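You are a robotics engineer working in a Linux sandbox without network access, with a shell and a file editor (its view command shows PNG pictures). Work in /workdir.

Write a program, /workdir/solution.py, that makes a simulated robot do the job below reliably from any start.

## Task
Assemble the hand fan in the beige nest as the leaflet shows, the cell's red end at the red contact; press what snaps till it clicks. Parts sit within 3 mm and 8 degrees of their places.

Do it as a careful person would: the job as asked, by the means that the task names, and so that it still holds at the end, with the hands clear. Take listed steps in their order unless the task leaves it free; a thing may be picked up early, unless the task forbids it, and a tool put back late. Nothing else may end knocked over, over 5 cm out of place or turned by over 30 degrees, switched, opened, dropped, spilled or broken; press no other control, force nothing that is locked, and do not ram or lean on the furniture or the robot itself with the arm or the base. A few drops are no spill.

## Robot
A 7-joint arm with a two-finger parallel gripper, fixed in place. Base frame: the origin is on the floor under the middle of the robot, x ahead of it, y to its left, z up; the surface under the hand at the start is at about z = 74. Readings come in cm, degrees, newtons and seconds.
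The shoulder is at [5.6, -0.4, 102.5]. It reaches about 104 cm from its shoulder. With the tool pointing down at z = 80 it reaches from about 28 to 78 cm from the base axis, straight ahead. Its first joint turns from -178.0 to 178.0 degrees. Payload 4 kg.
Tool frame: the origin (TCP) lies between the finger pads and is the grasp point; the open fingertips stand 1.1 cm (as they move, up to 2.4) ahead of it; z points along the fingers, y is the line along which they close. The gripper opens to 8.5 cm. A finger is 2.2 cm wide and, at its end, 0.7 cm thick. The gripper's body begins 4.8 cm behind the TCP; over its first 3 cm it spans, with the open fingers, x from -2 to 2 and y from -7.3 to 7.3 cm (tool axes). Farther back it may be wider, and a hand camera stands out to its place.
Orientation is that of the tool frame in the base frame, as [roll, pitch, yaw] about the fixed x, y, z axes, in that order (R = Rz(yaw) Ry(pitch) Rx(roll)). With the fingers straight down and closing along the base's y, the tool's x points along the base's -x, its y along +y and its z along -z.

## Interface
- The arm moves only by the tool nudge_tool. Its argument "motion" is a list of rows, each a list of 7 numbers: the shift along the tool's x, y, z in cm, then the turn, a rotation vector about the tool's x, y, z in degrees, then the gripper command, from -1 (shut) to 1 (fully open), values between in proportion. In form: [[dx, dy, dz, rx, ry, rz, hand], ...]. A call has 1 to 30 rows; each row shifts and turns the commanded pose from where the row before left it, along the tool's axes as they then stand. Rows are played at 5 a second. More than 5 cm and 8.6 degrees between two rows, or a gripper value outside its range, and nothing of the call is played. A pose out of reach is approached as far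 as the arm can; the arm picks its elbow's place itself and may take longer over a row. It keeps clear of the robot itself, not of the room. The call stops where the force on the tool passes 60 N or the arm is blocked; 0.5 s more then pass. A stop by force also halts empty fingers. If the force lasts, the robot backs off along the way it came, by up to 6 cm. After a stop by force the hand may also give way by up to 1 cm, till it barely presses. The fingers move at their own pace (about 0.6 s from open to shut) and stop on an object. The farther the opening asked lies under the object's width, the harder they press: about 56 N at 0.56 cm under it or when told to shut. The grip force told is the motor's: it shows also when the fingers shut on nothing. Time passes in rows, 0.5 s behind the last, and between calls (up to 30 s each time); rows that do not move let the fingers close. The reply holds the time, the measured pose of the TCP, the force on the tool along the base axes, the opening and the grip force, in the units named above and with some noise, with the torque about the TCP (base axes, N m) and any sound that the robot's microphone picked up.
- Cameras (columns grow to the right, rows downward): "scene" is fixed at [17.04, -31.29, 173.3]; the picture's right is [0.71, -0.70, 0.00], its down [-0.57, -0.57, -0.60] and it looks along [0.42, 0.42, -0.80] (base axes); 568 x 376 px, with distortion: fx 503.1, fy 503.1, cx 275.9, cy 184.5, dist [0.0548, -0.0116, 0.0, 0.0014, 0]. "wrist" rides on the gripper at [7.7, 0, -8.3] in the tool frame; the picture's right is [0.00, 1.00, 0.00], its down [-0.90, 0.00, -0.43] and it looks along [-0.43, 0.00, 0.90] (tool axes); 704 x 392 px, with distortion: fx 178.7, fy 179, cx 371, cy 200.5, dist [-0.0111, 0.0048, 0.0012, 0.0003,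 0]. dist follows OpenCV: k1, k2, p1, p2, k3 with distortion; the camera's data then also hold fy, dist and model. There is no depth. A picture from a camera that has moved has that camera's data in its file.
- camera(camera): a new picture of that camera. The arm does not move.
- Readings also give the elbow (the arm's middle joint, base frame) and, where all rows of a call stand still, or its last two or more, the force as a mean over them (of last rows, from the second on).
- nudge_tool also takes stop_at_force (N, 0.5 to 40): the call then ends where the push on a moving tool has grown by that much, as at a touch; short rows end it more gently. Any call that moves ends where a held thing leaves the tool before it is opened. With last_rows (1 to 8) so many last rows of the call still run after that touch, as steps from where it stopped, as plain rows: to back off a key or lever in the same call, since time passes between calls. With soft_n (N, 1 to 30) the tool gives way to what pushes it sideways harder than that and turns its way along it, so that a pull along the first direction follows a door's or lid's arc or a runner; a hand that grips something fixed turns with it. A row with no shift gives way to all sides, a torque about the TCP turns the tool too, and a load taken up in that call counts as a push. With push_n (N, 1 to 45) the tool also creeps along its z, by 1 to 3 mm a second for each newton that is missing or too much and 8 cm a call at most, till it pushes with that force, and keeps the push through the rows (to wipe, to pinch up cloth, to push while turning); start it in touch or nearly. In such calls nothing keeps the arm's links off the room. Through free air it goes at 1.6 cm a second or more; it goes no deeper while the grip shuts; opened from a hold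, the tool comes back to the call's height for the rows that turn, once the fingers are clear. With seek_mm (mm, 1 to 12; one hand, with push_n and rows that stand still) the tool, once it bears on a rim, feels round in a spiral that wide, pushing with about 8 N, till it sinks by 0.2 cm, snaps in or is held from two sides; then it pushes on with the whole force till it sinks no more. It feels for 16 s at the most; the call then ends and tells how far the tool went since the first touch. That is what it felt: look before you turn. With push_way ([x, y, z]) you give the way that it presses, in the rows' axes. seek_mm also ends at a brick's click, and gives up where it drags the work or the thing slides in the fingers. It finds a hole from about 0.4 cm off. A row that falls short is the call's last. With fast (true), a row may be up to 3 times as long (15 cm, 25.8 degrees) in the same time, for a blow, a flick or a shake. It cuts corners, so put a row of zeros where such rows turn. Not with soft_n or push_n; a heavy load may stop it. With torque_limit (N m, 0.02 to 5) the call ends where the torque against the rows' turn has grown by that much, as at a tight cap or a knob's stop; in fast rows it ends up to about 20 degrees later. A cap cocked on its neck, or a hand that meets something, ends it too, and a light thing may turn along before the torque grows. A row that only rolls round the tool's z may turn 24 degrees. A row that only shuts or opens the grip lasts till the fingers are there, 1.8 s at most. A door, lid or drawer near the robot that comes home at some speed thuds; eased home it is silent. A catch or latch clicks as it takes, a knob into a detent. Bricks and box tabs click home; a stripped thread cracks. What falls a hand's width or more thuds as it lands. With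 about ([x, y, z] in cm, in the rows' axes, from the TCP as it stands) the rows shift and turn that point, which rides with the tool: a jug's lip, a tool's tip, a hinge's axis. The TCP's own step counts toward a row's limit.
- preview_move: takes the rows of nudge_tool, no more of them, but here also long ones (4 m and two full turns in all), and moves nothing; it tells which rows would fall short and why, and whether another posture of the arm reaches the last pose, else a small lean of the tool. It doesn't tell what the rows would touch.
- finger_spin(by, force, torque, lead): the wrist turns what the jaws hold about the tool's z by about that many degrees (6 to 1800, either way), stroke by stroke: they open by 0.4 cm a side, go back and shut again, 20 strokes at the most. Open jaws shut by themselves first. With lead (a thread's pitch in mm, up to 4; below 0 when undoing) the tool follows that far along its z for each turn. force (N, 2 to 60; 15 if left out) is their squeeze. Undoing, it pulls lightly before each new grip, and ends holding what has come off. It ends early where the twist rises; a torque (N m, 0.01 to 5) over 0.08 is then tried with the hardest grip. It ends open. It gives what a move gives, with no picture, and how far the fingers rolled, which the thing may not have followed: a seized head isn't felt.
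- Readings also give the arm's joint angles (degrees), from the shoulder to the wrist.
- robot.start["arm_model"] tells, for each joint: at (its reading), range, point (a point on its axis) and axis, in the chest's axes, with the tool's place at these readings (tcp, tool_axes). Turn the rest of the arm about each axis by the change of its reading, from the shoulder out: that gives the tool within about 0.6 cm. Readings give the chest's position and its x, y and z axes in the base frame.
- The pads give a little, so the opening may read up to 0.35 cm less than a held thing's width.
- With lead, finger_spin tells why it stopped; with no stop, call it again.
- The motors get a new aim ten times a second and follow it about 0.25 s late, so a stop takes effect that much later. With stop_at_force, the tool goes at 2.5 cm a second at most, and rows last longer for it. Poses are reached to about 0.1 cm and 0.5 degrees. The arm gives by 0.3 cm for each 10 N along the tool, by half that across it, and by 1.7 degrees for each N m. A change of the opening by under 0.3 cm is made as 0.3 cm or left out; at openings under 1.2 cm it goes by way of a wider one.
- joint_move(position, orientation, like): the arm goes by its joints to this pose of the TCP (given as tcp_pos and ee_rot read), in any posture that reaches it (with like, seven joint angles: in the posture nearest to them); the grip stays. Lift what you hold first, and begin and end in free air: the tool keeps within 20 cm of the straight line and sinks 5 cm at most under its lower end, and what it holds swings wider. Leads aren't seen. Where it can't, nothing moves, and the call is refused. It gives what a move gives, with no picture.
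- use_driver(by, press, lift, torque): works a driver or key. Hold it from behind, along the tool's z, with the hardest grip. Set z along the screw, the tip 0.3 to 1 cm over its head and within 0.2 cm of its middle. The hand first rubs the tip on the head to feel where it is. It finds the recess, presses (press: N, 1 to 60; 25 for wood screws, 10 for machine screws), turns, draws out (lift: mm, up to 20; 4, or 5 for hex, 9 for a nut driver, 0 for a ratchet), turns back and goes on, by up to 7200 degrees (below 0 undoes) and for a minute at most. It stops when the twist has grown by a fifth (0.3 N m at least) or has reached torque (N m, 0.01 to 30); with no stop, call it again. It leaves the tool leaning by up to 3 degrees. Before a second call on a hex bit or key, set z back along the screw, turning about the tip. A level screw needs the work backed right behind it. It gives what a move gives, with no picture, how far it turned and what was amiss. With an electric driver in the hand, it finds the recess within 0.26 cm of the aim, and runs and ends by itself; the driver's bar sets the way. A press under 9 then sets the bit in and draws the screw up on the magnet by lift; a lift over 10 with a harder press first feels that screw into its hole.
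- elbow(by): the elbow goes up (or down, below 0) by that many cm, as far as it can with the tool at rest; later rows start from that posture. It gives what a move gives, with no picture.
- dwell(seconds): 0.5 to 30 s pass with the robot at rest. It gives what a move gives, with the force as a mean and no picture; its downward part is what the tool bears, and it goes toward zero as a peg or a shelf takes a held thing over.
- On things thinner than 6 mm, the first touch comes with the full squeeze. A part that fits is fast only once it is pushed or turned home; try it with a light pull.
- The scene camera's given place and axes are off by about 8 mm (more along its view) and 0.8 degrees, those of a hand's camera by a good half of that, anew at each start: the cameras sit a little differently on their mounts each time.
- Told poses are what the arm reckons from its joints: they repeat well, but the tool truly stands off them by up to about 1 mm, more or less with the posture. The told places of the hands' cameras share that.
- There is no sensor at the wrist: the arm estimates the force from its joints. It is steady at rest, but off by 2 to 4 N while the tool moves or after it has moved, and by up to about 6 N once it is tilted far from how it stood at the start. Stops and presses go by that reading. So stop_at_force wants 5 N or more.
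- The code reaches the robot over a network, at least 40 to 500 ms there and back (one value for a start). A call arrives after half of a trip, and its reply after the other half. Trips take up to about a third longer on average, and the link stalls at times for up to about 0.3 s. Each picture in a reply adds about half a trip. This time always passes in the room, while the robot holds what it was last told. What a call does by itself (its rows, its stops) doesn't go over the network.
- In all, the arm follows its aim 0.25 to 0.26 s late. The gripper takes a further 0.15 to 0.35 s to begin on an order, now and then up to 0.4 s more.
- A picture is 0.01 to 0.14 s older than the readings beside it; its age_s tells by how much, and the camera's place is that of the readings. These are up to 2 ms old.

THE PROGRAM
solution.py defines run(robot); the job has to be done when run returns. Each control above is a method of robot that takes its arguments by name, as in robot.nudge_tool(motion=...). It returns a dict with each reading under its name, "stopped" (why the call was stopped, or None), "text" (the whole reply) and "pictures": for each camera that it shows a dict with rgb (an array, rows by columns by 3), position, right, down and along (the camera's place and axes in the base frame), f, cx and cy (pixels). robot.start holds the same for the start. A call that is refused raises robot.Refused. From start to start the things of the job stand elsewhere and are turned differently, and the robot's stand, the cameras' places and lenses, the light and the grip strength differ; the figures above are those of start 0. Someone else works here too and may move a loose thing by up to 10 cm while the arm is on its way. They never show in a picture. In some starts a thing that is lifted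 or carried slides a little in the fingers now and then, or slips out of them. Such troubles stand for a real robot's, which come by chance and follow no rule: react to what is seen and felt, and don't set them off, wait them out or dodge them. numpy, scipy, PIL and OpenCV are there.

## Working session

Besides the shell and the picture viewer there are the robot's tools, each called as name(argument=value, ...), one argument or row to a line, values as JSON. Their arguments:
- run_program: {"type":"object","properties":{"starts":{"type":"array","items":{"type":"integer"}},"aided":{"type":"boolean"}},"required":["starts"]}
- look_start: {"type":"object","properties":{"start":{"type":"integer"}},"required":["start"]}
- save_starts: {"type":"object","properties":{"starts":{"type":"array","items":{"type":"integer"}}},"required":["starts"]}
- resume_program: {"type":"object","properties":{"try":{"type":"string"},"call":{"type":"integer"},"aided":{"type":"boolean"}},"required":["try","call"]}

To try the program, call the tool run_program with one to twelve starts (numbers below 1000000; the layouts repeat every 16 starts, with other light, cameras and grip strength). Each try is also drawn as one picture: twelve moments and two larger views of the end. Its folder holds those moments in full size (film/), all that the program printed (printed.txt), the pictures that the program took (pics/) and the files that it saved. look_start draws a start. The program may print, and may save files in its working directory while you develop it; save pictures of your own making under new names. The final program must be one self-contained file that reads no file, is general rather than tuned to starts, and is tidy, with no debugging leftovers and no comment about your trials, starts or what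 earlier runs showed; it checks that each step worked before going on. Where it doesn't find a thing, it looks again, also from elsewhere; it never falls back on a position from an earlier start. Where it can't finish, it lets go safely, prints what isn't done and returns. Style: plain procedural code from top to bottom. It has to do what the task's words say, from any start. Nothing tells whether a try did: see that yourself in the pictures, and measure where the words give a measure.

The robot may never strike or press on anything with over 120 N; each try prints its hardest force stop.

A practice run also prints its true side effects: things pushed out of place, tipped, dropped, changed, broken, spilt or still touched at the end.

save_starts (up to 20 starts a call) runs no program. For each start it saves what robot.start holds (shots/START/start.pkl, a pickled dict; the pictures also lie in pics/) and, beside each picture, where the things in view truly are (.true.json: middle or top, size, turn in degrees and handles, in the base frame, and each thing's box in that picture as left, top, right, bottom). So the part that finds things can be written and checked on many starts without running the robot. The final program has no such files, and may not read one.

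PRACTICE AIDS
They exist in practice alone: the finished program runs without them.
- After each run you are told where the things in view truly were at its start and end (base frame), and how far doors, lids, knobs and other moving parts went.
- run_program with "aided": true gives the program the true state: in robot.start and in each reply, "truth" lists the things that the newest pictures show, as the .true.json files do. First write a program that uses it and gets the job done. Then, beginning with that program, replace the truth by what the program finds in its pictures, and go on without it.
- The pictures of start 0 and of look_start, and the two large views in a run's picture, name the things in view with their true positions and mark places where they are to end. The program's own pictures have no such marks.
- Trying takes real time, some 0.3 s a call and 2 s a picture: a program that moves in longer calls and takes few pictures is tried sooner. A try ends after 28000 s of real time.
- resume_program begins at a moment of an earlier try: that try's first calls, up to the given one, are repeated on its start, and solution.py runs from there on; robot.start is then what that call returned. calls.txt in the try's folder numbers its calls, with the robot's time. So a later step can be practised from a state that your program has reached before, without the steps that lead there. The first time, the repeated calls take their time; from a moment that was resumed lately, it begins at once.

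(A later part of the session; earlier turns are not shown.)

```bash
cd /workdir && cat src/c_vision.py src/d_arm.py
```

```text
# ---------------------------------------------------------------- pictures

def project(picture, points):
    """Pixel places of points in the base frame; far outside the picture for those behind it."""
    local = apply(inverse(picture["pose"]), points)
    depth = np.maximum(local[..., 2], 0.05)
    x, y = np.clip(local[..., 0] / depth, -3, 3), np.clip(local[..., 1] / depth, -3, 3)
    k1, k2, p1, p2, k3 = picture["dist"]
    r2 = x * x + y * y
    bend = 1 + r2 * (k1 + r2 * (k2 + r2 * k3))
    u = (x * bend + 2 * p1 * x * y + p2 * (r2 + 2 * x * x)) * picture["f"] + picture["cx"]
    v = (y * bend + 2 * p2 * x * y + p1 * (r2 + 2 * y * y)) * picture["fy"] + picture["cy"]
    return np.where(local[..., 2:] > 1, np.stack([u, v], axis=-1), -1000.0)


def sample(image, pixels, how=cv2.INTER_LINEAR):
    """Values of an image at pixel places of any shape; zero outside it."""
    places = np.clip(pixels.reshape(-1, 2), -50, 5000).astype(np.float32)
    count = len(places)
    places = np.vstack([places, np.zeros((1024 - count % 1024, 2), np.float32)]).reshape(-1, 1024, 2)
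    values = cv2.remap(image, places, None, how)
    return values.reshape(-1, *image.shape[2:])[:count].reshape(*pixels.shape[:-1], *image.shape[2:])


def in_view(picture, points):
    return sample(picture["clear"], project(picture, points), cv2.INTER_NEAREST) > 0


def visible_edges(shape, place, picture, others=()):
    """The model's edge samples that the picture shows, and their normals in the picture."""
    eye = apply(inverse(place), picture["pose"][:3, 3])
    edges = outline_of(shape, eye)
    edges = edges[in_view(picture, apply(place, edges[:, :3]))]
    edges = edges[~hidden(shape["solids"], eye, edges[:, :3])]
    for solids, other in others:
        local = inverse(other)
        edges = edges[~hidden(solids, apply(local, picture["pose"][:3, 3]), apply(local @ place, edges[:, :3]))]
    pixels = project(picture, apply(place, edges[:, :3]))
    along = project(picture, apply(place, edges[:, :3] + 0.01 * edges[:, 3:])) - pixels
    scale = 0.01 * picture["f"] / norm(edges[:, :3] - eye)
    keep = norm(along) > 0.3 * scale
    along = unit(along[keep])
    return edges[keep, :3], pixels[keep], np.c_[-along[:, 1], along[:, 0]]


def find_edges(picture, pixels, normals, reach):
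    """For each sample, how far along its normal the picture's edge lies, and how strong it is."""
    steps = np.arange(-np.ceil(2 * reach) - 2, np.ceil(2 * reach) + 3) * 0.5
    along = np.c_[normals[:, 1], -normals[:, 0]]
    places = pixels[:, None] + normals[:, None] * steps[None, :, None]
    profile = sum(sample(picture["image"], places + k * along[:, None], cv2.INTER_CUBIC) for k in (-1, 0, 1)) / 3
    slope = norm(profile[:, 2:] - profile[:, :-2])
    before, here, after = slope[:, :-2], slope[:, 1:-1], slope[:, 2:]
    steps = steps[2:-2]
    score = np.where((here >= before) & (here > after), np.sqrt(here), 0) * np.exp(-0.5 * (steps / reach) ** 2)
    rows, best = np.arange(len(pixels)), score.argmax(axis=1)
    before, here, after = before[rows, best], here[rows, best], after[rows, best]
    offset = steps[best] + 0.25 * (after - before) / np.maximum(2 * here - before - after, 1e-3)
    return offset, np.where(score[rows, best] > 0, here, 0)


def fit(shape, start, pictures, slack, reaches=(4, 3, 2, 1.5, 1.2), others=(), axes=None):
    """Move a model until its edges lie on those in the pictures.

    slack says how far it is likely to be off, in three shifts and three turns along the axes of
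    the pose `axes` (else the base's, at the model's origin); 0 holds one fixed.
    Returns the pose and the share of the model's edges that were found there.
    """
    axes = pose(start[:3, 3]) if axes is None else axes
    slack = np.array(slack, float)
    free = np.flatnonzero(slack)

    def moved(change):
        return axes @ pose(change[:3], change[3:]) @ inverse(axes) @ start

    change, share = np.zeros(6), 0.0
    for reach in reaches:
        place = moved(change)
        nudged = [moved(change + 0.01 * np.eye(6)[k]) for k in free]
        slopes, offsets, strengths = [], [], []
        for picture in pictures:
            points, pixels, normals = visible_edges(shape, place, picture, others)
            offset, strength = find_edges(picture, pixels, normals, reach)
            slopes.append(np.stack([np.sum((project(picture, apply(other, points)) - pixels) * normals, axis=1)
                                    for other in nudged], axis=1) / 0.01)
            offsets.append(offset)
            strengths.append(strength)
        slopes, offsets, strengths = np.vstack(slopes), np.concatenate(offsets), np.concatenate(strengths)
        if len(offsets) < 8:
            return place, 0.0
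        trust = np.clip((strengths - 4) / 20, 0, 1)
        stiffness = np.diag(1 / slack[free] ** 2)
        step = np.zeros(len(free))
        for width in np.geomspace(reach, 0.3 * reach, 6):
            weights = trust / (1 + ((offsets - slopes @ step) / width) ** 2) ** 2
            step = np.linalg.solve(slopes.T @ (slopes * weights[:, None]) + stiffness,
                                   slopes.T @ (offsets * weights) - stiffness @ change[free])
        change[free] += step
        share = np.mean((np.abs(offsets - slopes @ step) < 0.8) & (strengths > 6))
    return moved(change), share


def search(shape, starts, picture, span, step, others=()):
    """The starts, each shifted over the table to where its edges agree best with the picture; best first."""
    if "tensor" not in picture:
        across, down = (cv2.Sobel(picture["image"], cv2.CV_32F, i, 1 - i) / 8 for i in (1, 0))
        products = [np.sum(a * b, axis=2) for a, b in ((across, across), (across, down), (down, down))]
        picture["tensor"] = cv2.GaussianBlur(np.dstack(products), (0, 0), 0.8)
    steps = np.arange(-round(span / step), round(span / step) + 1) * step
    shifts = np.array([(x, y, 0) for x in steps for y in steps])
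    results = []
    for start in starts:
        points, _, normals = visible_edges(shape, start, picture, others)
        if len(points) < 8:
            continue
        some = slice(None, None, 1 + len(points) // 200)
        nx, ny = normals[some].T
        xx, xy, yy = np.moveaxis(sample(picture["tensor"], project(picture, apply(start, points[some]) + shifts[:, None])), 2, 0)
        across = np.maximum(xx * nx * nx + 2 * xy * nx * ny + yy * ny * ny, 0)
        contrast = np.maximum(np.sqrt(across) - np.sqrt(np.maximum(xx + yy - across, 0)), 0)
        scores = np.mean(contrast / (contrast + 10), axis=1)
        results.append((scores.max(), pose(shifts[scores.argmax()]) @ start))
    return [place for _, place in sorted(results, key=lambda result: -result[0])]


# ---------------------------------------------------------------- the arm

def note(reply):
    """Keep the newest readings."""
    now["reply"], now["width"] = reply, reply["gripper_width"]
    now["tool"] = pose(np.array(reply["tcp_pos"]) + now["bias"])
    now["tool"][:3, :3] = Rotation.from_euler("xyz", reply["ee_rot"], degrees=True).as_matrix()
    if any(row.startswith("heard") and ("snap" in row or "click" in row) for row in reply.get("text", "").splitlines()):
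        now["clicked"] = True
    if now["held"] and ("left the tool" in str(reply["stopped"]) or now["width"] < now["held"]["width"] - 0.4):
        now["last seen"][now["held"]["name"]] = now["tool"][:3, 3] + 2 * now["tool"][:3, 2]
        now["held"] = None
    return reply


def hand(point, yaw, lean=(0, 0)):
    """A tool pose: fingers down, camera towards yaw, then the fingers leaning towards x and y."""
    return pose(point, (lean[1], -lean[0], 0)) @ flat(0, 0, 0, yaw) @ pose(turn=(180, 0, 0))


def yaw_and_lean(tool):
    lean = np.degrees(np.arccos(np.clip(-tool[2, 2], -1, 1))) * unit(tool[:2, 2])
    return heading((pose(turn=(-lean[1], lean[0], 0)) @ tool)[:3, 0]), lean


def bearing(point):
    return heading(point[:2] - SHOULDER[:2])


def tip_length(width):
    """How far the fingertips stand ahead of the TCP at an opening."""
    return 2.4 - 1.35 * (max(width, 0) / 8.5) ** 2.2


def play(way, rest=1, **options):
    """Move the tool along poses, the first of which is where it stands."""
    grip = float(np.clip(now["opening"] / 4.25 - 1, -1, 1))
    steps = [inverse(before) @ after for before, after in zip(way, way[1:])] + [np.eye(4)] * rest
    rows = [[*map(float, step[:3, 3]), *map(float, turn_of(step)), grip] for step in steps]
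    for first in range(0, len(rows), 30):
        if note(now["robot"].nudge_tool(motion=rows[first:first + 30], **options))["stopped"]:
            break
    return now["reply"]


def route(targets, stride=4.5):
    """Poses in short steps from the tool through the targets; the wrist never winds up."""
    joints = now["reply"]["joint angles"]
    yaw, lean = yaw_and_lean(now["tool"])
    wound = joints[0] + joints[6]
    here = np.r_[now["tool"][:3, 3], wound + wrap(yaw - wound), lean]
    way = [now["tool"]]
    for target in targets:
        yaw, lean = yaw_and_lean(target)
        ahead = bearing(target[:3, 3])
        there = np.r_[target[:3, 3], ahead + wrap(yaw - ahead), lean]
        count = int(np.ceil(max(norm(there[:3] - here[:3]) / stride, norm(there[3:] - here[3:]) / 7.5, 1)))
        way += [hand(point[:3], point[3], point[4:]) for point in np.linspace(here, there, count + 1)[1:]]
        here = there
    return way


def move(*targets):
    """Go through the targets in free air; tells whether the tool arrived."""
    reply = play(route(targets))
    return not reply["stopped"] and norm(now["tool"][:3, 3] - targets[-1][:3, 3]) < 1


def set_opening(opening):
    now["opening"] = opening
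    play([], rest=3)


def raise_elbow():
    if abs(now["reply"]["joint angles"][2]) > 30:
        note(now["robot"].elbow(by=20))


def finger_mask(picture):
    """Where the picture shows the room and not the hand."""
    rows, columns = picture["image"].shape[:2]
    covered = np.zeros((rows, columns), np.uint8)
    half, tip = picture["width"] / 2, tip_length(picture["width"])
    pad = [(1.1, half + y, tip + z) for y, z in ((0, -0.1), (0.7, -0.1), (1.3, -1.9), (1.5, -3.8), (0, -3.8))]
    links = [(1.6, half - 0.2, tip - 4), (1.5, half + 3.1, tip - 3.9), (1.6, 6.5, -7.5), (2, 0, -7.5)]
    palm = [(2, -4.5, -5), (2, 4.5, -5), (4, -4.5, -8), (4, 4.5, -8)]
    for corners in (pad, links, palm):
        for side in (-1, 1):
            points = np.vstack([np.multiply(corners, (face, side, 1)) for face in (-1, 1)])
            pixels = project(picture, apply(picture["tool"], points))
            cv2.fillConvexPoly(covered, cv2.convexHull(np.round(pixels[pixels[:, 0] > -999]).astype(np.int32)), 1)
    clear = 1 - cv2.dilate(covered, np.ones((3, 3), np.uint8))
    return cv2.erode(clear, np.ones((3, 3), np.uint8), borderValue=0)


def told_pose(shot):
    told = pose(shot["position"])
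    told[:3, :3] = Rotation.from_matrix(np.stack([shot["right"], shot["down"], shot["along"]], axis=1)).as_matrix()
    return told


def place_picture(picture):
    """Give a picture its true pose, by what is known of the camera's mount."""
    picture["pose"] = picture["told"] @ now["correction"]
    picture["tool"] = picture["told"] @ inverse(now["mount"])
    picture["clear"] = finger_mask(picture)
    return picture


def snap():
    shot = now["robot"].camera(camera="wrist")["pictures"]["wrist"]
    picture = {key: shot[key] for key in ("f", "fy", "cx", "cy", "dist")}
    picture.update(told=told_pose(shot), width=now["width"], reading=pose(-now["bias"]) @ now["tool"],
                   image=cv2.GaussianBlur(shot["rgb"].astype(np.float32), (0, 0), 0.6))
    return place_picture(picture)


def wake(robot):
    now.clear()
    now.update(robot=robot, bias=np.zeros(3), correction=np.eye(4), opening=8.5, screens=[], things={},
               loose=list(PARTS), fitted={}, fixtures=[], held=None, clicked=False)
    now["last seen"] = {}
    note(robot.start)
    now["mount"] = inverse(now["tool"]) @ told_pose(robot.start["pictures"]["wrist"])
```

```bash
cd /workdir && cat src/e_find.py src/f_plan.py src/g_work.py
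```

```text
# ---------------------------------------------------------------- finding things

def colour_maps(picture):
    """For each named colour, how well each pixel agrees with it."""
    if "colours" not in picture:
        pixels = picture["image"][picture["clear"] > 0][::7]
        blue = pixels[(pixels[:, 2] > 1.2 * pixels[:, 0]) & (pixels[:, 2] > 1.08 * pixels[:, 1]) & (pixels[:, 1] > pixels[:, 0])]
        if len(blue) > 500:
            now["table colour"] = np.median(blue, axis=0)
        red, green, blue = np.moveaxis(np.log((picture["image"] + 12) / (now["table colour"] + 12)), 2, 0)
        tints = (red - green, blue - green, (red + green + blue) / 3)
        maps = []
        for colour in COLOURS.values():
            distance = sum(((tints[k] - colour[k]) / colour[k + 3]) ** 2 for k in range(3))
            maps.append(np.round(255 / (1 + (distance / 7) ** 2)).astype(np.uint8))
        picture["colours"] = np.stack(maps)
    return picture["colours"]


def agreement(picture, points, colours):
    """How well the picture shows these colours at these points, and whether it shows the points at all."""
    rows, columns = picture["clear"].shape
    pixels = np.clip(np.round(project(picture, points)), 0, (columns - 1, rows - 1)).astype(int)
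    u, v = pixels[..., 0], pixels[..., 1]
    return colour_maps(picture)[colours, v, u] / 255, picture["clear"][v, u] > 0


def spots_of(shape, rest):
    """A lying part's spots, with bare table all round: places, normals and colours in the frame of the table."""
    spots = shape["spots"]
    places, normals, colours = apply(rest, spots[:, :3]), spots[:, 3:6] @ rest[:3, :3].T, spots[:, 6].astype(int)
    if 0 in colours:
        return places, normals, colours
    hull = cv2.convexHull(apply(rest, shape["edges"][:, :3])[:, :2].astype(np.float32))[:, 0]
    rim = np.vstack([data for _, data in loop(hull, 0, 0.1)])
    rim = rim[np.linspace(0, len(rim) - 1, 14, endpoint=False).astype(int)]
    halo = rim[:, :3] + (0.45 + 0.06 * norm(hull).max()) * np.cross(rim[:, 3:], UP)
    return np.vstack([places, halo]), np.vstack([normals, np.tile(UP, (len(halo), 1))]), np.r_[colours, [0] * len(halo)]


def likeness(values, seen, colours):
    """One figure from the spots' agreements: every colour has to be there."""
    values = np.where(seen, values, 0.4)
    own = [values[..., colours == colour].mean(axis=-1) for colour in set(colours) - {0}]
    return np.prod(own, axis=0) ** (1 / len(own)) * (0.15 + 0.85 * values[..., colours == 0].mean(axis=-1))


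def guesses(shape, rest, period, picture, middle, span, level=TABLE):
    """The likeliest frames on the table for a part that lies one way, by colours alone."""
    places, normals, colours = spots_of(shape, rest)
    places, colours = places[normals[:, 2] > 0.45], colours[normals[:, 2] > 0.45]
    size = norm(places[:, :2] - places[0, :2]).max()
    step = 0.2 if size < 4 else 0.45
    steps = np.arange(-span, span, step)
    anchors = np.dstack(np.meshgrid(middle[0] + steps, middle[1] + steps, level + places[0, 2])).reshape(-1, 3)
    values, seen = agreement(picture, anchors, colours[0])
    anchors = anchors[seen & (values > 0.35)]
    anchors = anchors[unit(picture["pose"][:3, 3] - anchors)[:, 2] > 0.55]
    anchors = anchors[~hidden(now["screens"], picture["pose"][:3, 3], anchors)]
    if not len(anchors):
        return []
    yaws = np.arange(0, period or 1, np.clip(50 / size, 3, 15))
    scores = np.array([likeness(*agreement(picture, anchors[:, None] + apply(flat(0, 0, 0, yaw), places - places[0]), colours), colours)
                       for yaw in yaws])
    best, found = scores.max(axis=0), []
    while len(found) < 3 and best.max() > 0.3:
        index = best.argmax()
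        turn = scores[:, index].argmax()
        near = norm(anchors - anchors[index]) < max(1.2, 0.4 * size)
        weights = near * np.maximum(scores[turn] - 0.8 * best[index], 0)
        found.append(flat(*(weights @ anchors / weights.sum()), yaws[turn]) @ pose(-places[0]))
        best[near] = 0
    return found


def sighting(shape, rest, period, frame, picture):
    """Fit a guess to the picture's edges, and rate what comes of it."""
    place, share = fit(shape, frame @ rest, [picture], (0.4, 0.4, 0, 0, 0, 10 if period else 0), (3, 2, 1.5, 1.2))
    frame = place @ inverse(rest)
    places, normals, colours = spots_of(shape, rest)
    eye = apply(inverse(frame), picture["pose"][:3, 3])
    shown = ~hidden(shape["solids"], apply(inverse(rest), eye), apply(inverse(rest), places + 0.05 * normals))
    shown &= np.sum(normals * unit(eye - places), axis=1) > 0.45
    if set(colours[shown]) <= {0} or 0 not in colours[shown]:
        return {"place": place, "rest": rest, "quality": 0}
    values, seen = agreement(picture, apply(frame, places[shown]), colours[shown])
    return {"place": place, "rest": rest, "quality": likeness(values, seen, colours[shown]) * share}


def sightings(part, picture, middle, span):
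    return [sighting(part["shape"], rest, period, frame, picture)
            for rest, period in part["rests"] for frame in guesses(part["shape"], rest, period, picture, middle, span)]


def bulk(shape, place, margin=0.0):
    """The upright convex body that holds a thing, as rows of planes."""
    points = apply(place, shape["edges"][:, :3])
    normals = np.array([direction(heading(place[:3, 0]) + angle) for angle in range(0, 360, 15)] + [UP])
    return np.c_[normals, (points @ normals.T).max(axis=0) + margin]


def distance(planes, points):
    """About how far points lie outside a convex body; below 0 inside it."""
    return (points @ planes[:, :3].T - planes[:, 3]).max(axis=-1)


def middle_of(name, place):
    edges = PARTS[name]["shape"]["edges"][:, :3]
    return apply(place, (edges.min(axis=0) + edges.max(axis=0)) / 2)


def well_seen(picture, points):
    eye = picture["pose"][:3, 3]
    return (in_view(picture, points) & ~hidden(now["screens"], eye, points) & (unit(eye - points)[:, 2] > 0.7)).mean() > 0.85


def update(picture, span=40):
    """Bring the map of the loose parts up to date with a picture."""
    candidates = []
    for name in now["loose"]:
        if now["held"] and name == now["held"]["name"]:
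            continue
        old, part = now["things"].get(name), PARTS[name]
        found = sightings(part, picture, picture["pose"][:2, 3], span)
        if old:
            points = apply(old["place"], part["shape"]["edges"][::5, :3])
            if well_seen(picture, points):
                old["quality"] *= 0.7
            if in_view(picture, points).mean() > 0.6:
                turns = part["period"] or not standing(old["rest"])
                found.append(sighting(part["shape"], old["rest"], turns, old["place"] @ inverse(old["rest"]), picture))
            candidates.append((0.8 * old["quality"], name, {**old, "fresh": False}))
        for seen in found:
            if seen["quality"] > 0.25:
                candidates.append((seen["quality"], name, {**seen, "fresh": True}))
    now["things"] = things = {}
    for _, name, seen in sorted(candidates, key=lambda candidate: -candidate[0]):
        seen["bulk"], seen["middle"] = bulk(PARTS[name]["shape"], seen["place"]), middle_of(name, seen["place"])
        clash = any(distance(one["bulk"][:-1], other["middle"]) < -0.1
                    for thing in things.values() for one, other in ((thing, seen), (seen, thing)))
        if name not in things and not clash:
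            things[name] = seen


def find_screw(picture, point, span):
    """Where the picture shows the dark socket of a screw near a point, if it does."""
    steps = np.arange(-span - 0.8, span + 0.8, 1 / 30)
    places = point + np.dstack(np.meshgrid(steps, steps, 0.0))
    if unit(picture["pose"][:3, 3] - point)[2] < 0.6 or not in_view(picture, places[12:-12:10, 12:-12:10]).all():
        return None
    patch = sample(picture["image"][..., 0], project(picture, places), cv2.INTER_CUBIC)
    darkness = cv2.GaussianBlur(patch, (0, 0), 9) - cv2.GaussianBlur(patch, (0, 0), 3.6)
    inner = darkness[24:-24, 24:-24]
    row, column = np.add(np.unravel_index(inner.argmax(), inner.shape), 24)
    if darkness[row, column] < 8:
        return None
    peak = [np.clip((a - c) / (2 * (a + c - 2 * b) - 1e-6), -1, 1) / 30
            for a, b, c in (darkness[row, column - 1:column + 2], darkness[row - 1:row + 2, column])]
    return project(picture, places[row, column] + (*peak, 0))


def calibrate(pictures):
    """Work out how the camera truly sits on the hand, from the nest's screws. Tells whether they agree."""
    readings = np.array([picture["reading"] for picture in pictures])
    told = np.array([picture["told"] for picture in pictures])
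    matrix = np.vstack([np.c_[reading[:3, :3], np.eye(3)[:, :2]] for reading in readings])
    offsets = np.linalg.lstsq(matrix, (told - readings)[:, :3, 3].ravel(), rcond=None)[0]
    now["mount"] = pose(offsets[:3], Rotation.from_matrix((inverse(readings) @ told)[:, :3, :3]).mean().as_rotvec(degrees=True))
    now["bias"] = np.r_[offsets[3:], 0]
    values = np.r_[np.zeros(6), now["nest"][:2, 3], heading(now["nest"][:3, 0])]

    def seen_screws(values):
        views = [{**picture, "pose": picture["told"] @ pose(values[:3], values[3:6])} for picture in pictures]
        return views, apply(flat(*values[6:8], TABLE, values[8]), SCREWS)

    def misses(values):
        views, screws = seen_screws(values)
        return np.concatenate([project(views[k], screws[n]) - pixel for k, n, pixel in found])

    for span in (1.3, 0.5, 0.3):
        views, screws = seen_screws(values)
        found = [(k, n, find_screw(view, screw, span)) for k, view in enumerate(views) for n, screw in enumerate(screws)]
        found = [entry for entry in found if entry[2] is not None]
        if len(found) < 14:
            return False
        values = least_squares(misses, values, loss="cauchy", f_scale=2 if span > 1 else 0.3).x
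    now["correction"], now["nest"] = pose(values[:3], values[3:6]), flat(*values[6:8], TABLE, values[8])
    return np.median(np.abs(misses(values))) < 0.3


# ---------------------------------------------------------------- planning

def box_points(low, high, spacing):
    axes = [np.linspace(a, b, int(np.ceil((b - a) / spacing)) + 1) for a, b in zip(low, high)]
    return np.stack(np.meshgrid(*axes), axis=-1).reshape(-1, 3)


def hand_points(opening):
    """Points all over the fingertips, and over the rest of the hand with its camera and wrist."""
    half, tip = opening / 2, tip_length(opening)
    pad = box_points((-1.1, half, tip - 1.6), (1.1, half + 0.7, tip), 0.4)
    finger = np.vstack([box_points((-1.1, half, tip - 3.7), (1.1, half + 1.3, tip - 1.9), 0.8),
                        box_points((-1.4, half, -7.5), (1.4, half + 3.1, tip - 3.9), 1.2),
                        box_points((-2, 0, -9.5), (2, max(6, half + 3.1), -5.5), 1.5)])
    wrist = [(*point, z) for z in range(-8, -36, -3) for point in ring(4 if z > -12 else 5, 12)]
    camera = box_points((4, -3, -11), (9.7, 3, -7.6), 1.5)
    return np.vstack([pad, pad * (1, -1, 1)]), np.vstack([finger, finger * (1, -1, 1), wrist, camera])


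def obstacles(but=None):
    return now["fixtures"] + [thing["bulk"] for name, thing in now["things"].items() if name != but]


def clearance(tool, opening, bodies):
    """The room between the hand and the things around it; the fingertips need less of it than the rest."""
    tips, rest = (apply(tool, points) for points in hand_points(opening))
    room = rest[:, 2].min() - TABLE - 0.4
    for planes in bodies:
        if distance(planes, tool[:3, 3]) < 30:
            room = min(room, distance(planes, tips).min(), distance(planes, rest).min() - 0.4)
    return room


def reachable(tool):
    """Whether the arm takes this pose with room to spare in its joints."""
    wrist = tool[:3, 3] - 31 * tool[:3, 2] - SHOULDER
    if not 30 < norm(wrist) < 71.3 or norm(wrist[:2]) < 20:
        return False
    sag = np.arccos((31.43 ** 2 + norm(wrist) ** 2 - 42.08 ** 2) / (2 * 31.43 * norm(wrist)))
    slope = np.arcsin(wrist[2] / norm(wrist)) - sag
    forearm = np.cos(slope) * direction(heading(wrist)) + np.sin(slope) * UP
    twist = wrap(yaw_and_lean(tool)[0] - bearing(tool[:3, 3]))
    return forearm @ tool[:3, 2] > np.cos(np.radians(108)) and abs(twist) < 150


def raised(tool, height):
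    return pose(height * UP) @ tool


def top_of_all(start, end, breadth):
    """The height of the tallest thing near the way between two points, the leaflet apart."""
    points = np.linspace(start, end, 30)
    return max([TABLE + 2.3] + [planes[-1, 3] for planes in obstacles()[1:] if distance(planes[:-1], points).min() < breadth])


def lowest(tool):
    """The height of the lowest point of the hand and of what it holds."""
    points = list(hand_points(now["width"]))
    if now["held"]:
        points.append(apply(now["held"]["pose"], PARTS[now["held"]["name"]]["shape"]["edges"][:, :3]))
    return apply(tool, np.vstack(points))[:, 2].min()


def travel(target):
    """Go to a pose: up, across above everything on the way and round the leaflet, and down."""
    start = now["tool"]
    ends = [start, target]
    if norm(start[:2, 3] - target[:2, 3]) > 12:
        limit = now["leaflet"][0, 3] - 12 if "leaflet" in now else 100
        ends[1:1] = [pose((limit - end[0, 3], 0, 0)) @ end for end in ends if end[0, 3] > limit]
    held = now["held"]
    breadth = 4 + (norm(apply(held["pose"], PARTS[held["name"]]["shape"]["edges"][:, :3])).max() if held else 3)
    level = max(top_of_all(a[:3, 3], b[:3, 3], breadth) for a, b in zip(ends, ends[1:])) + 1.2
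    way = [raised(end, max(0, level - lowest(end))) for end in ends]
    arrived = move(*way, target)
    if arrived and lowest(target) > TABLE + 2.5:
        raise_elbow()
    return arrived


def grasp_pose(frame, grip, yaw, pitch=0.0, roll=0.0, slide=0.0):
    """The tool's pose for a grip. Pitched, it takes the part with the lower corner of its pads."""
    _, x, width, height = grip
    ahead = direction(yaw)
    tool = hand((0, 0, 0), yaw, (pitch * ahead + roll * np.cross(UP, ahead))[:2])
    tip = tip_length(width)
    corners = apply(tool, [(a, b * (width / 2 + 0.7), tip) for a in (-1.1, 1.1) for b in (-1, 1)])
    corner = np.clip(abs(pitch) / 40, 0, 1)
    touch = apply(tool, (-0.8 * corner * np.sign(pitch), 0, tip - 0.3))
    point = apply(frame, (x, 0, 0)) + slide * ahead - touch
    point[2] = frame[2, 3] + max(0.2, height - 0.2 * corner - 0.5 * width * np.sin(np.radians(abs(roll)))) - corners[:, 2].min()
    return pose(point) @ tool


def grips_of(name, rest):
    """The grips for a part as it lies, and whether it is round where they take it."""
    if standing(rest):
        return PARTS[name]["grips"], PARTS[name]["period"] in (0, 72)
    return [(0, 0, 2 * rest[2, 3], 0.2)], False


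def plan_grasp(name, thing):
    """The best free way to take a part. It is "final" if the part can be fitted from that grip."""
    frame = thing["place"] @ inverse(thing["rest"])
    grips, is_round = grips_of(name, thing["rest"])
    ahead, choices = bearing(frame[:3, 3]), []
    for number, grip in enumerate(grips):
        for yaw in (ahead + np.arange(-135, 136, 15) if is_round else heading(frame[:3, 0]) + grip[0] + np.array([0, 180])):
            for pitch in (0, 8, -8, 15, -15, 22, -22, 30, 37, 44, 51, 57):
                for roll in (0, 6, -6, 12, -12):
                    for slide in (0, 0.5, -0.5, 0.9, -0.9, 1.3, -1.3):
                        final = not (number or pitch or roll) and abs(slide) < 0.6 and standing(thing["rest"])
                        cost = 30 * (not final) + abs(pitch) + 4 * abs(roll) + 40 * abs(slide) + 0.1 * abs(wrap(yaw - ahead))
                        choices.append((cost, final, grip, yaw, pitch, roll, slide))
    bodies, best = obstacles(but=name), None
    for cost, final, grip, yaw, pitch, roll, slide in sorted(choices, key=lambda choice: choice[0]):
        if best and cost > best["cost"]:
            break
        tool = grasp_pose(frame, grip, yaw, pitch, roll, slide)
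        if abs(slide) < 0.9 + 0.3 * np.ptp(apply(inverse(tool) @ thing["place"], PARTS[name]["shape"]["edges"][:, :3])[:, 0]) and reachable(tool) and reachable(raised(tool, 7)):
            for gap in (1.2, 0.6):
                room = clearance(tool, grip[2] + gap, bodies)
                total = cost + 10 * (gap < 1) + 300 * max(0, 0.3 - room)
                if not best or total < best["cost"]:
                    best = {"cost": total, "tool": tool, "width": grip[2], "opening": grip[2] + gap, "final": final, "room": room}
                if room > 0.3:
                    break
    return best


# ---------------------------------------------------------------- looking round

STATIONS = [(38, 38, 20), (38, 60, 25), (30, 72, 35), (0, 60, 25), (-38, 64, 28), (-38, 38, 20), (0, 36, 15)]
MORE_STATIONS = [(-60, 50, 20), (-20, 50, 20), (-25, 70, 35), (18, 48, 20), (48, 72, 35), (60, 50, 20)]
NEST_VIEWS = [(0, 30, 17), (0, -5, 17), (80, 10, 24), (140, 0, 20), (-80, 10, 24), (-140, 0, 20)]


def camera_over(point, yaw, lean, distance, aside=0.2):
    """The tool's pose from which the camera sees a point at that distance, a little above the picture's middle."""
    tool = hand((0, 0, 0), yaw, lean * direction(yaw)[:2])
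    camera = tool @ now["mount"]
    return pose(point - apply(camera, distance * unit(np.array([0, -aside, 1])))) @ tool


def station_pose(angle, radius, lean):
    """The tool's pose high above the table, at a bearing and a distance from the shoulder."""
    point = SHOULDER + radius * direction(angle)
    return hand((*point[:2], TABLE + 19), angle, lean * direction(angle)[:2])


def pictures_from(views):
    pictures = []
    for view in views:
        move(view)
        raise_elbow()
        pictures.append(snap())
    return pictures


def best_sighting(thing, pictures, middle, span):
    found = [seen for picture in pictures for seen in sightings(thing, picture, middle, span)]
    return max(found, key=lambda seen: seen["quality"], default={"quality": 0})


def survey():
    side = 1 if now["tool"][1, 3] > 0 else -1
    pictures = pictures_from(station_pose(*station) for station in STATIONS[::side])
    leaflet = best_sighting(LEAFLET, pictures, (80, 5), 30)
    now["leaflet"] = leaflet["place"]
    now["screens"] = joined([(LEAFLET["shape"], now["leaflet"])])["solids"]
    now["nest"] = best_sighting(NEST, pictures, (55, 5), 25)["place"]
    views = pictures_from(camera_over(now["nest"][:3, 3] + PLATE * UP, *view) for view in NEST_VIEWS)
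    ok = calibrate(views)
    note(now["reply"])
    for picture in pictures + views:
        place_picture(picture)
    shares = [fit(NEST["shape"], now["nest"] @ flat(0, 0, 0, turn), views, (0.01, 0.01, 0, 0, 0, 0), (1.2,))[1] for turn in (0, 180)]
    now["nest"] = now["nest"] @ flat(0, 0, 0, 180 * np.argmax(shares))
    now["leaflet"] = fit(LEAFLET["shape"], now["leaflet"], pictures + views, (1, 1, 0, 0, 0, 2), (6, 4, 3, 2))[0]
    now["screens"] = joined([(LEAFLET["shape"], now["leaflet"])])["solids"]
    blocks = [(model(block(rectangle(length + 0.4, width + 0.4, x, y), 0, PLATE + 1.3)), now["nest"]) for x, y, length, width in NEST_BLOCKS]
    now["fixtures"] = now["screens"] + [bulk(model(block(rectangle(27.7, 13.5), 0, PLATE)), now["nest"])] + [bulk(*piece) for piece in blocks]
    for picture in pictures + views[:2]:
        update(picture)
    log("survey", ok, shares, now["nest"][:3, 3], heading(now["nest"][:3, 0]), {k: round(v["quality"], 2) for k, v in now["things"].items()})
    now["housing"] = now["nest"] @ HOUSING_IN_NEST
    return ok
```

```bash
cd /workdir && cat src/h_handle.py src/i_fit.py dev/hooks.py
```

```text
# ---------------------------------------------------------------- taking and laying down

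def slack_for(name, rest, shift, turn):
    return shift, shift, 0, 0, 0, turn if PARTS[name]["period"] or not standing(rest) else 0


def remember(name, place, rest):
    now["things"][name] = {"place": place, "rest": rest, "quality": 0.6, "fresh": False,
                           "bulk": bulk(PARTS[name]["shape"], place), "middle": middle_of(name, place)}


def free(tool, opening, name=None):
    return reachable(tool) and reachable(raised(tool, 6)) and clearance(tool, opening, obstacles(but=name)) > 0.5


def retreat(height=3.0):
    for _ in range(3):
        if move(raised(now["tool"], height)):
            return


def look_for(name):
    """Look for a part from several sides where it was last, then all over the table; tells whether it was seen."""
    now["opening"], views = 8.5, []
    if name in now["last seen"]:
        point = np.r_[now["last seen"][name][:2], TABLE]
        for twist, lean, far in ((0, 25, 22), (70, 25, 22), (-70, 25, 22), (0, 40, 28)):
            views.append(camera_over(point, bearing(point) + twist, lean, far))
    for view in [view for view in views if free(view, 8.5)] + [station_pose(*station) for station in STATIONS + MORE_STATIONS]:
        travel(view)
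        update(snap())
        log("look for", name, now["things"].get(name, {}).get("quality"))
        if name in now["things"] and now["things"][name]["quality"] > 0.35:
            return True
    return name in now["things"]


def hover_pose(name, thing, grasp):
    """Above a grasp, and drawn back so that the camera looks straight down on a small part."""
    hover = raised(grasp["tool"], 6)
    offset = (thing["middle"] - (hover @ now["mount"])[:3, 3]) * (1, 1, 0)
    small = np.ptp(PARTS[name]["shape"]["edges"][:, 0]) < 7
    for share in ((1, 0.6, 0.3) if small else (0.3,)):
        tool = pose(share * offset) @ hover
        if reachable(tool) and clearance(tool, grasp["opening"], obstacles()) > 1:
            return tool
    return hover


def locate(name):
    """Hover over a part until a fresh picture shows it where it was thought to be; gives the planned grasp."""
    for _ in range(6):
        if name not in now["things"] and not look_for(name):
            return None
        thing = now["things"][name]
        grasp = plan_grasp(name, thing)
        if grasp:
            now["opening"] = grasp["opening"]
            travel(hover_pose(name, thing, grasp))
            update(snap(), 20)
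        seen = now["things"].get(name)
        log("seen", name, seen and (seen["fresh"], round(seen["quality"], 2), seen["middle"], seen["middle"] - thing["middle"]), truth(name, 0))
        if not (grasp and seen and seen["fresh"]):
            now["things"].pop(name, None)
            now["last seen"][name] = thing["middle"]
        elif norm(seen["middle"] - thing["middle"]) < 1.5:
            return plan_grasp(name, seen)
    return None


def take(name, grasp):
    """Close the fingers on a part and measure how it sits in them; tells whether they have it."""
    shape, thing = PARTS[name]["shape"], now["things"][name]
    now["opening"] = grasp["opening"]
    travel(raised(grasp["tool"], 3))
    play(route([grasp["tool"]], 1), stop_at_force=8)
    miss = norm(now["tool"][:3, 3] - grasp["tool"][:3, 3])
    log("take", grasp.get("final"), grasp.get("room"), *yaw_and_lean(grasp["tool"]), "miss", miss)
    if miss < 0.3:
        set_opening(grasp["width"] - 0.55)
        picture = snap()
        place, share = fit(shape, thing["place"], [picture], slack_for(name, thing["rest"], 0.15, 3))
        log("gripped", now["width"], now["reply"]["grip_force"], share, ((inverse(picture["tool"]) @ place)[:3, 3] - (inverse(picture["tool"]) @ thing["place"])[:3, 3])[:2], (inverse(picture["tool"]) @ place)[:3, 3], turn_of(inverse(thing["place"]) @ place).round(1))
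        if abs(now["width"] - grasp["width"]) < 0.25 and share > 0.25:
            now["held"] = {"name": name, "pose": inverse(picture["tool"]) @ place, "width": now["width"], "rest": thing["rest"]}
            del now["things"][name]
            return True
        set_opening(grasp["opening"])
    retreat()
    return False


def end_view(place, length, end):
    """The tool's pose from which the camera looks at one end of a lying rod."""
    yaw = heading(end * place[:3, 2])
    tool = hand((0, 0, 0), yaw, -20 * direction(yaw)[:2])
    return pose(apply(place, (0, 0, length / 2)) + 2.6 * UP - 1.0 * direction(yaw) - apply(tool, (0, 0, 1.4))) @ tool


def righting_grasp(place, length, end=1):
    """The tool's pose that takes a lying part by its top, leaning so far that it can stand the part up."""
    yaw = heading(-end * place[:3, 2])
    tool = hand((0, 0, 0), yaw, 60 * direction(yaw)[:2])
    corner = apply(place, (0, 0, length / 2 + end * (length / 2 - 0.25)))
    corner[2] = TABLE + 0.15
    return pose(corner - apply(tool, (-1.1, 0, tip_length(1.3)))) @ tool


def can_right(name, place, rest):
    length, width = PARTS[name]["shape"]["edges"][:, 2].max(), PARTS[name]["grips"][0][2]
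    return all(free(righting_grasp(place, length, end), width + 1.2, name) and free(end_view(place, length, end), 4, name)
               for end in (1, -1))


def workable(name, place, rest):
    """Whether the next step is possible with a part that lies so."""
    if not standing(rest):
        return can_right(name, place, rest)
    grip = PARTS[name]["grips"][0]
    yaws = [bearing(place[:3, 3])] if PARTS[name]["period"] in (0, 72) else heading(place[:3, 0]) + np.array([0, 180])
    return any(free(grasp_pose(place, grip, yaw), grip[2] + 3, name) for yaw in yaws)


def clear_of_all(name, place, room):
    points = apply(place, PARTS[name]["shape"]["edges"][::3, :3])
    return min(distance(planes[:-1], points).min() for planes in obstacles()) > room


def free_spot(name, rest):
    """The nearest place on the table where the held part can be laid so and then worked with."""
    held, here = now["held"]["pose"], now["tool"][:3, 3]
    points = PARTS[name]["shape"]["edges"][::3, :3]
    middle = (points.min(axis=0) + points.max(axis=0)) / 2 * (1, 1, 0) if standing(rest) else np.zeros(3)
    spots = [np.r_[(SHOULDER + radius * direction(angle))[:2], TABLE] for radius in range(38, 64, 3) for angle in range(-56, 57, 4)]
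    spots = [spot for spot in spots if 36 < spot[0] and abs(spot[1]) < 46]
    bodies = obstacles()
    for spot in sorted(spots, key=lambda spot: norm(spot - here)):
        if min(distance(planes[:-1], spot) for planes in bodies) < 4:
            continue
        ahead = bearing(spot) - yaw_and_lean(rest @ inverse(held))[0]
        for turn in (0, 30, -30, 60, -60, 90, -90, 120, -120):
            place = flat(*spot, ahead + turn) @ pose(-middle) @ rest
            if clear_of_all(name, place, 2.5) and free(place @ inverse(held), now["width"] + 1.2) and workable(name, place, rest):
                return place


def let_go(gap):
    now["held"] = None
    set_opening(now["width"] + gap)
    retreat()


def lay(name, rest):
    """Put the held part down on a free spot, lying that way."""
    for _ in range(3):
        place = free_spot(name, rest)
        tool = place @ inverse(now["held"]["pose"])
        log("lay at", place[:3, 3], *yaw_and_lean(tool))
        travel(raised(tool, 3.5))
        if now["held"]:
            update(snap(), 12)
        if not now["held"] or clear_of_all(name, place, 1.5):
            break
    if now["held"]:
        play(route([raised(tool, 1), raised(tool, -1)], 0.4), stop_at_force=5)
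        log("laid", (now["tool"][:3, 3] - tool[:3, 3]).round(2))
    if now["held"]:
        let_go(1.2)
        remember(name, place, rest)


def bore_darkness(name, picture, place, end):
    """How much darker the middle of a rod's end is than the rest of that face."""
    length, radius = PARTS[name]["shape"]["edges"][:, 2].max(), PARTS[name]["grips"][0][2] / 2
    face = place @ pose((0, 0, length * (end > 0)))

    def light(points):
        return sample(picture["image"][..., 0], project(picture, apply(face, np.array(points))))

    middle = light([(*point, 0) for point in mesh(np.linspace(-0.15, 0.15, 7), np.linspace(-0.15, 0.15, 7))]).min()
    return 1 - middle / np.median(light(ring(0.68 * radius, 16) @ np.eye(3)[:2]))


def stand_up(name):
    """Find the open end of a lying rod, take the rod by the other one and stand it on the table."""
    thing, shape = now["things"][name], PARTS[name]["shape"]
    length, width = shape["edges"][:, 2].max(), PARTS[name]["grips"][0][2]
    now["opening"], views = 4, {}
    for end in (1, -1):
        travel(end_view(thing["place"], length, end))
        views[end] = snap()
    place, share = fit(shape, thing["place"], list(views.values()), (0.2, 0.2, 0, 0, 0, 5))
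    darkness = {end: bore_darkness(name, views[end], place, end) for end in views}
    log("bore", share, darkness, place[:3, 3] - thing["place"][:3, 3], heading(place[:3, 2]))
    if darkness[1] > darkness[-1]:
        place = place @ pose((0, 0, length), (180, 0, 0))
    thing["place"] = place
    if share > 0.4 and take(name, {"tool": righting_grasp(place, length), "width": width, "opening": width + 1.2}):
        lay(name, UPRIGHT)


def fetch(name):
    """Get a part into the fingers, upright and in the grip that it is fitted with."""
    for _ in range(10):
        grasp = locate(name)
        if not grasp:
            return False
        thing = now["things"][name]
        if not standing(thing["rest"]) and can_right(name, thing["place"], thing["rest"]):
            stand_up(name)
        elif take(name, grasp):
            if grasp["final"]:
                return True
            lay(name, thing["rest"])
    return False


# ---------------------------------------------------------------- fitting

def assembly():
    return joined([(PARTS[name]["shape"], place) for name, place in now["fitted"].items()])


def seat_pose(name):
    """The tool's pose in which the held part is in its seat, with the camera towards the ring where there is a choice."""
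    part, held = PARTS[name], now["held"]["pose"]
    seat = now["housing"] @ part["seat"]
    off = heading((seat @ inverse(held))[:3, 0]) - heading(seat[:3, 0]) - 180
    turn = min(range(0, 360, part["period"] if part["period"] >= 180 else 1), key=lambda turn: abs(wrap(off + turn)))
    return seat @ flat(0, 0, 0, turn) @ inverse(held)


def measure(name):
    """From one picture: where the housing is, and how the held part sits; tells whether it has kept its place in the fingers."""
    picture, shape, held = snap(), PARTS[name]["shape"], now["held"]
    expected = picture["tool"] @ held["pose"]
    place, share = fit(shape, expected, [picture], slack_for(name, UPRIGHT, 0.15, 2), others=[(assembly()["solids"], now["housing"])])
    line = ["  held", share, (inverse(picture["tool"]) @ place)[:2, 3] - held["pose"][:2, 3], turn_of(place @ inverse(expected))[2]]
    if now["fitted"]:
        old = now["housing"]
        now["housing"], base = fit(assembly(), old, [picture], (0.05, 0.05, 0, 0, 0, 0.3), (2, 1.5, 1.2), [(shape["solids"], place)])
        line += ["base", base, (inverse(old) @ now["housing"])[:2, 3], turn_of(inverse(old) @ now["housing"])[2]]
    error = inverse(now["housing"] @ PARTS[name]["seat"]) @ place
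    log(*line, "err", error[:3, 3].round(2), truth(name, 1))
    return share > 0.3 and norm(place[:3, 3] - expected[:3, 3]) < 0.15


def push(force):
    """Bear down with a force. The arm gives outwards under load, so the push leans a little towards its base."""
    way = unit(-UP - 0.25 * direction(bearing(now["tool"][:3, 3]))) @ now["tool"][:3, :3]
    return play([], rest=6, push_n=force, push_way=list(map(float, way)))


def insert(name):
    """Lower the held part into its seat and let go; tells whether it went in."""
    part = PARTS[name]
    for _ in range(3):
        travel(raised(seat_pose(name), part["drop"] + 0.6))
        if not now["held"] or not measure(name):
            break
        seat = seat_pose(name)
        move(raised(seat, part["drop"] + 0.2))
        if now["held"]:
            play(route([raised(seat, part["hold off"] or -0.4)], 0.25), stop_at_force=6)
            state("touch")
        limit = seat[2, 3] + part["hold off"] + 0.12 * part["snaps"] + 0.15
        if now["held"] and now["tool"][2, 3] > limit:
            push(10)
            state("!! nudged")
        if not now["held"]:
            break
        if now["tool"][2, 3] < limit:
            place = inverse(now["housing"]) @ now["tool"] @ now["held"]["pose"]
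            now["placed"] = part["seat"] @ flat(0, 0, 0, heading(place[:3, 0]))
            let_go(0.45)
            return True
        move(raised(seat, part["drop"] + 0.6))
    if now["held"]:
        lay(name, UPRIGHT)
    return False


def press(name):
    """Press a part home with the fingertips, till it clicks if it snaps; tells whether it is home."""
    part = PARTS[name]
    x, height, opening = part["press"]
    home = hand(apply(now["housing"] @ part["seat"], (x, 0, height + tip_length(opening))), yaw_and_lean(now["tool"])[0])
    move(raised(home, 3))
    set_opening(opening)
    move(raised(home, 1.2))
    play(route([raised(home, -0.4)], 0.25), stop_at_force=6)
    first = now["tool"][2, 3] - home[2, 3]
    force = 0
    if first < 0.45:
        for force in (10, 18, 26, 34, 40, 45):
            push(force)
            if now["clicked"] or not part["snaps"]:
                break
        else:
            play(route([raised(now["tool"], -0.3)], 0.1), rest=4)
    proud = now["tool"][2, 3] - home[2, 3]
    log("pressed", first, proud, force, now["reply"]["contact_force"], now["clicked"])
    retreat(3.5)
    return abs(proud) < 0.22 and (now["clicked"] or not part["snaps"])


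def inspect(name):
    """Look at a part in its seat; tells whether it is there and the housing still lies in the nest."""
    shape, now["opening"] = PARTS[name]["shape"], 5
    expected = now["housing"] @ now["placed"]
    travel(camera_over(middle_of(name, expected), yaw_and_lean(now["tool"])[0], 0, 17, 0.1))
    picture = snap()
    place, share = fit(shape, expected, [picture], slack_for(name, UPRIGHT, 0.2, 3), others=[(assembly()["solids"], now["housing"])])
    base = 0
    if now["fitted"]:
        now["housing"], base = fit(assembly(), now["housing"], [picture], (0.1, 0.1, 0, 0, 0, 0.5), (3, 2, 1.5, 1.2), [(shape["solids"], place)])
    else:
        now["housing"] = place
    now["placed"] = inverse(now["housing"]) @ place
    off = inverse(now["nest"] @ HOUSING_IN_NEST) @ now["housing"]
    log("SEATED", name, share, base, (now["placed"][:3, 3] - PARTS[name]["seat"][:3, 3])[:2], wrap(heading(now["placed"][:3, 0]), 180), "housing", off[:2, 3], heading(off[:3, 0]), truth(name, 1))
    return share > 0.35 and norm(now["placed"][:3, 3] - PARTS[name]["seat"][:3, 3]) < 0.3 and norm(off[:3, 3]) < 0.3


def install(name):
    """Fetch a part, fit it and check it; tells whether that is done."""
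    part = PARTS[name]
    for _ in range(8):
        now["clicked"] = False
        if not fetch(name):
            return False
        if not insert(name):
            continue
        if (not part["press"] or press(name)) and inspect(name):
            now["loose"].remove(name)
            now["fitted"][name] = now["placed"]
            bodies = HOUSING_BODIES if name == "housing" else [part["shape"]]
            now["fixtures"] += [bulk(body, now["housing"] @ now["placed"]) for body in bodies]
            return True
        return False
    return False


def run(robot):
    wake(robot)
    if survey():
        for name in PARTS:
            if not install(name):
                break
    if now["held"]:
        lay(now["held"]["name"], now["held"]["rest"])
    now["opening"] = 8.5
    retreat(10)
    print("Not fitted: " + ", ".join(now["loose"]) if now["loose"] else "The fan is assembled.")


# ---- dev hooks
import pickle as _pk, time as _time, glob as _glob
np.set_printoptions(precision=3, suppress=True, linewidth=170, legacy="1.25")
_dev = {"n": 0, "truth": {}, "calls": 0}
TN = {"housing": "fan housing", "board": "circuit board", "cell": "battery cell", "port": "charging port", "motor": "fan motor", "rotor": "small rotor", "grille": "front grille", "cap": "centre cap", "cover": "long cover", "knob": "speed knob", "key": "power key", "red contact": "red contact", "black contact": "black contact"}
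_snap = snap
class _Spy:
    def __init__(s, r): s.r = r; s.start = r.start; s.Refused = r.Refused; s.keep(r.start)
    def keep(s, o):
        for t in o.get("truth") or []: _dev["truth"][t["name"]] = {**t, "call": _dev["calls"]}
        if "wrist" in (o.get("pictures") or {}): _dev["rgb"] = o["pictures"]["wrist"]["rgb"]
    def __getattr__(s, k):
        def f(**kw):
            o = getattr(s.r, k)(**kw); _dev["calls"] += 1; s.keep(o)
            if k != "camera":
                with open("replies.txt", "a") as h: h.write(f"#{_dev['calls']} {k} { {a: (b if a != 'motion' else len(b)) for a, b in kw.items()} }\n{o['text']}\n")
                odd = [l for l in o["text"].split("\n") if l.startswith("heard")]
                if o.get("stopped") and "as much as was asked" not in o["stopped"]: odd.append(o["stopped"][:150])
                if odd: log("      !!", *odd)
            return o
        return f
def _state(): return {k: v for k, v in now.items() if k not in ("robot", "reply")}
def snap():
    p = _snap(); _dev["n"] += 1; p["n"] = _dev["n"]
    q = {k: v for k, v in p.items() if k not in ("image", "clear")}; q["rgb"] = _dev["rgb"]; q["truth"] = dict(_dev["truth"])
    q["now"] = _state(); q["call"] = _dev["calls"]
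    _pk.dump(q, open(f"p{_dev['n']:03d}.pkl", "wb"))
    return p
def log(*a):
    with open("log.txt", "a") as h: print(f"[c{_dev['calls']} p{_dev['n']}]", *[round(float(x), 2) if isinstance(x, (float, np.floating)) else x for x in a], file=h)
def truth(name, rel):
    t = _dev["truth"].get(TN[name])
    if not t: return ""
    c = apply(inverse(now["housing"] @ PARTS[name]["seat"]), t["centre"])[:2].round(2) if rel else t["centre"][:2]
    return f"TRUE {c} foot {t['foot_top_z'][0] - (rel and (now['housing'] @ PARTS[name]['seat'])[2, 3] + .03):.1f} yaw {t['yaw']} tilt {t['tilt']}" + (" (old)" if t["call"] != _dev["calls"] else "")
def state(tag):
    r = now["reply"]; h = now.get("held")
    p = (inverse(now["housing"] @ (PARTS[h["name"]]["seat"] if h else np.eye(4))) @ now["tool"] @ (h["pose"] if h else pose((0, 0, tip_length(now["width"])))))[:3, 3]
    log("   ", tag, p.round(2), "F", r["contact_force"], "w", r["gripper_width"], "stop" if r["stopped"] else "")
def checkpoint(name):
    log("=====", name); _pk.dump((_state(), _dev["calls"], _dev["n"]), open(f"ck_{name.split()[0]}.pkl", "wb"))
def restore(robot, run, name):
    st, _dev["calls"], _dev["n"] = _pk.load(open(_glob.glob(f"/workdir/runs/{run}*/ck_{name.split()[0]}.pkl")[0], "rb"))
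    now.clear(); now.update(st); now["robot"] = _Spy(robot); play([])
_wake = wake
def wake(robot):
    if RESUME: now["robot"] = _Spy(robot)
    else: _wake(_Spy(robot))
RESUME = None
_install, _survey = install, survey
def install(name):
    if name not in now["loose"]: return True
    checkpoint(name); return _install(name)
def survey():
    if RESUME: restore(now["robot"].r, *RESUME); return True
    return _survey()
```

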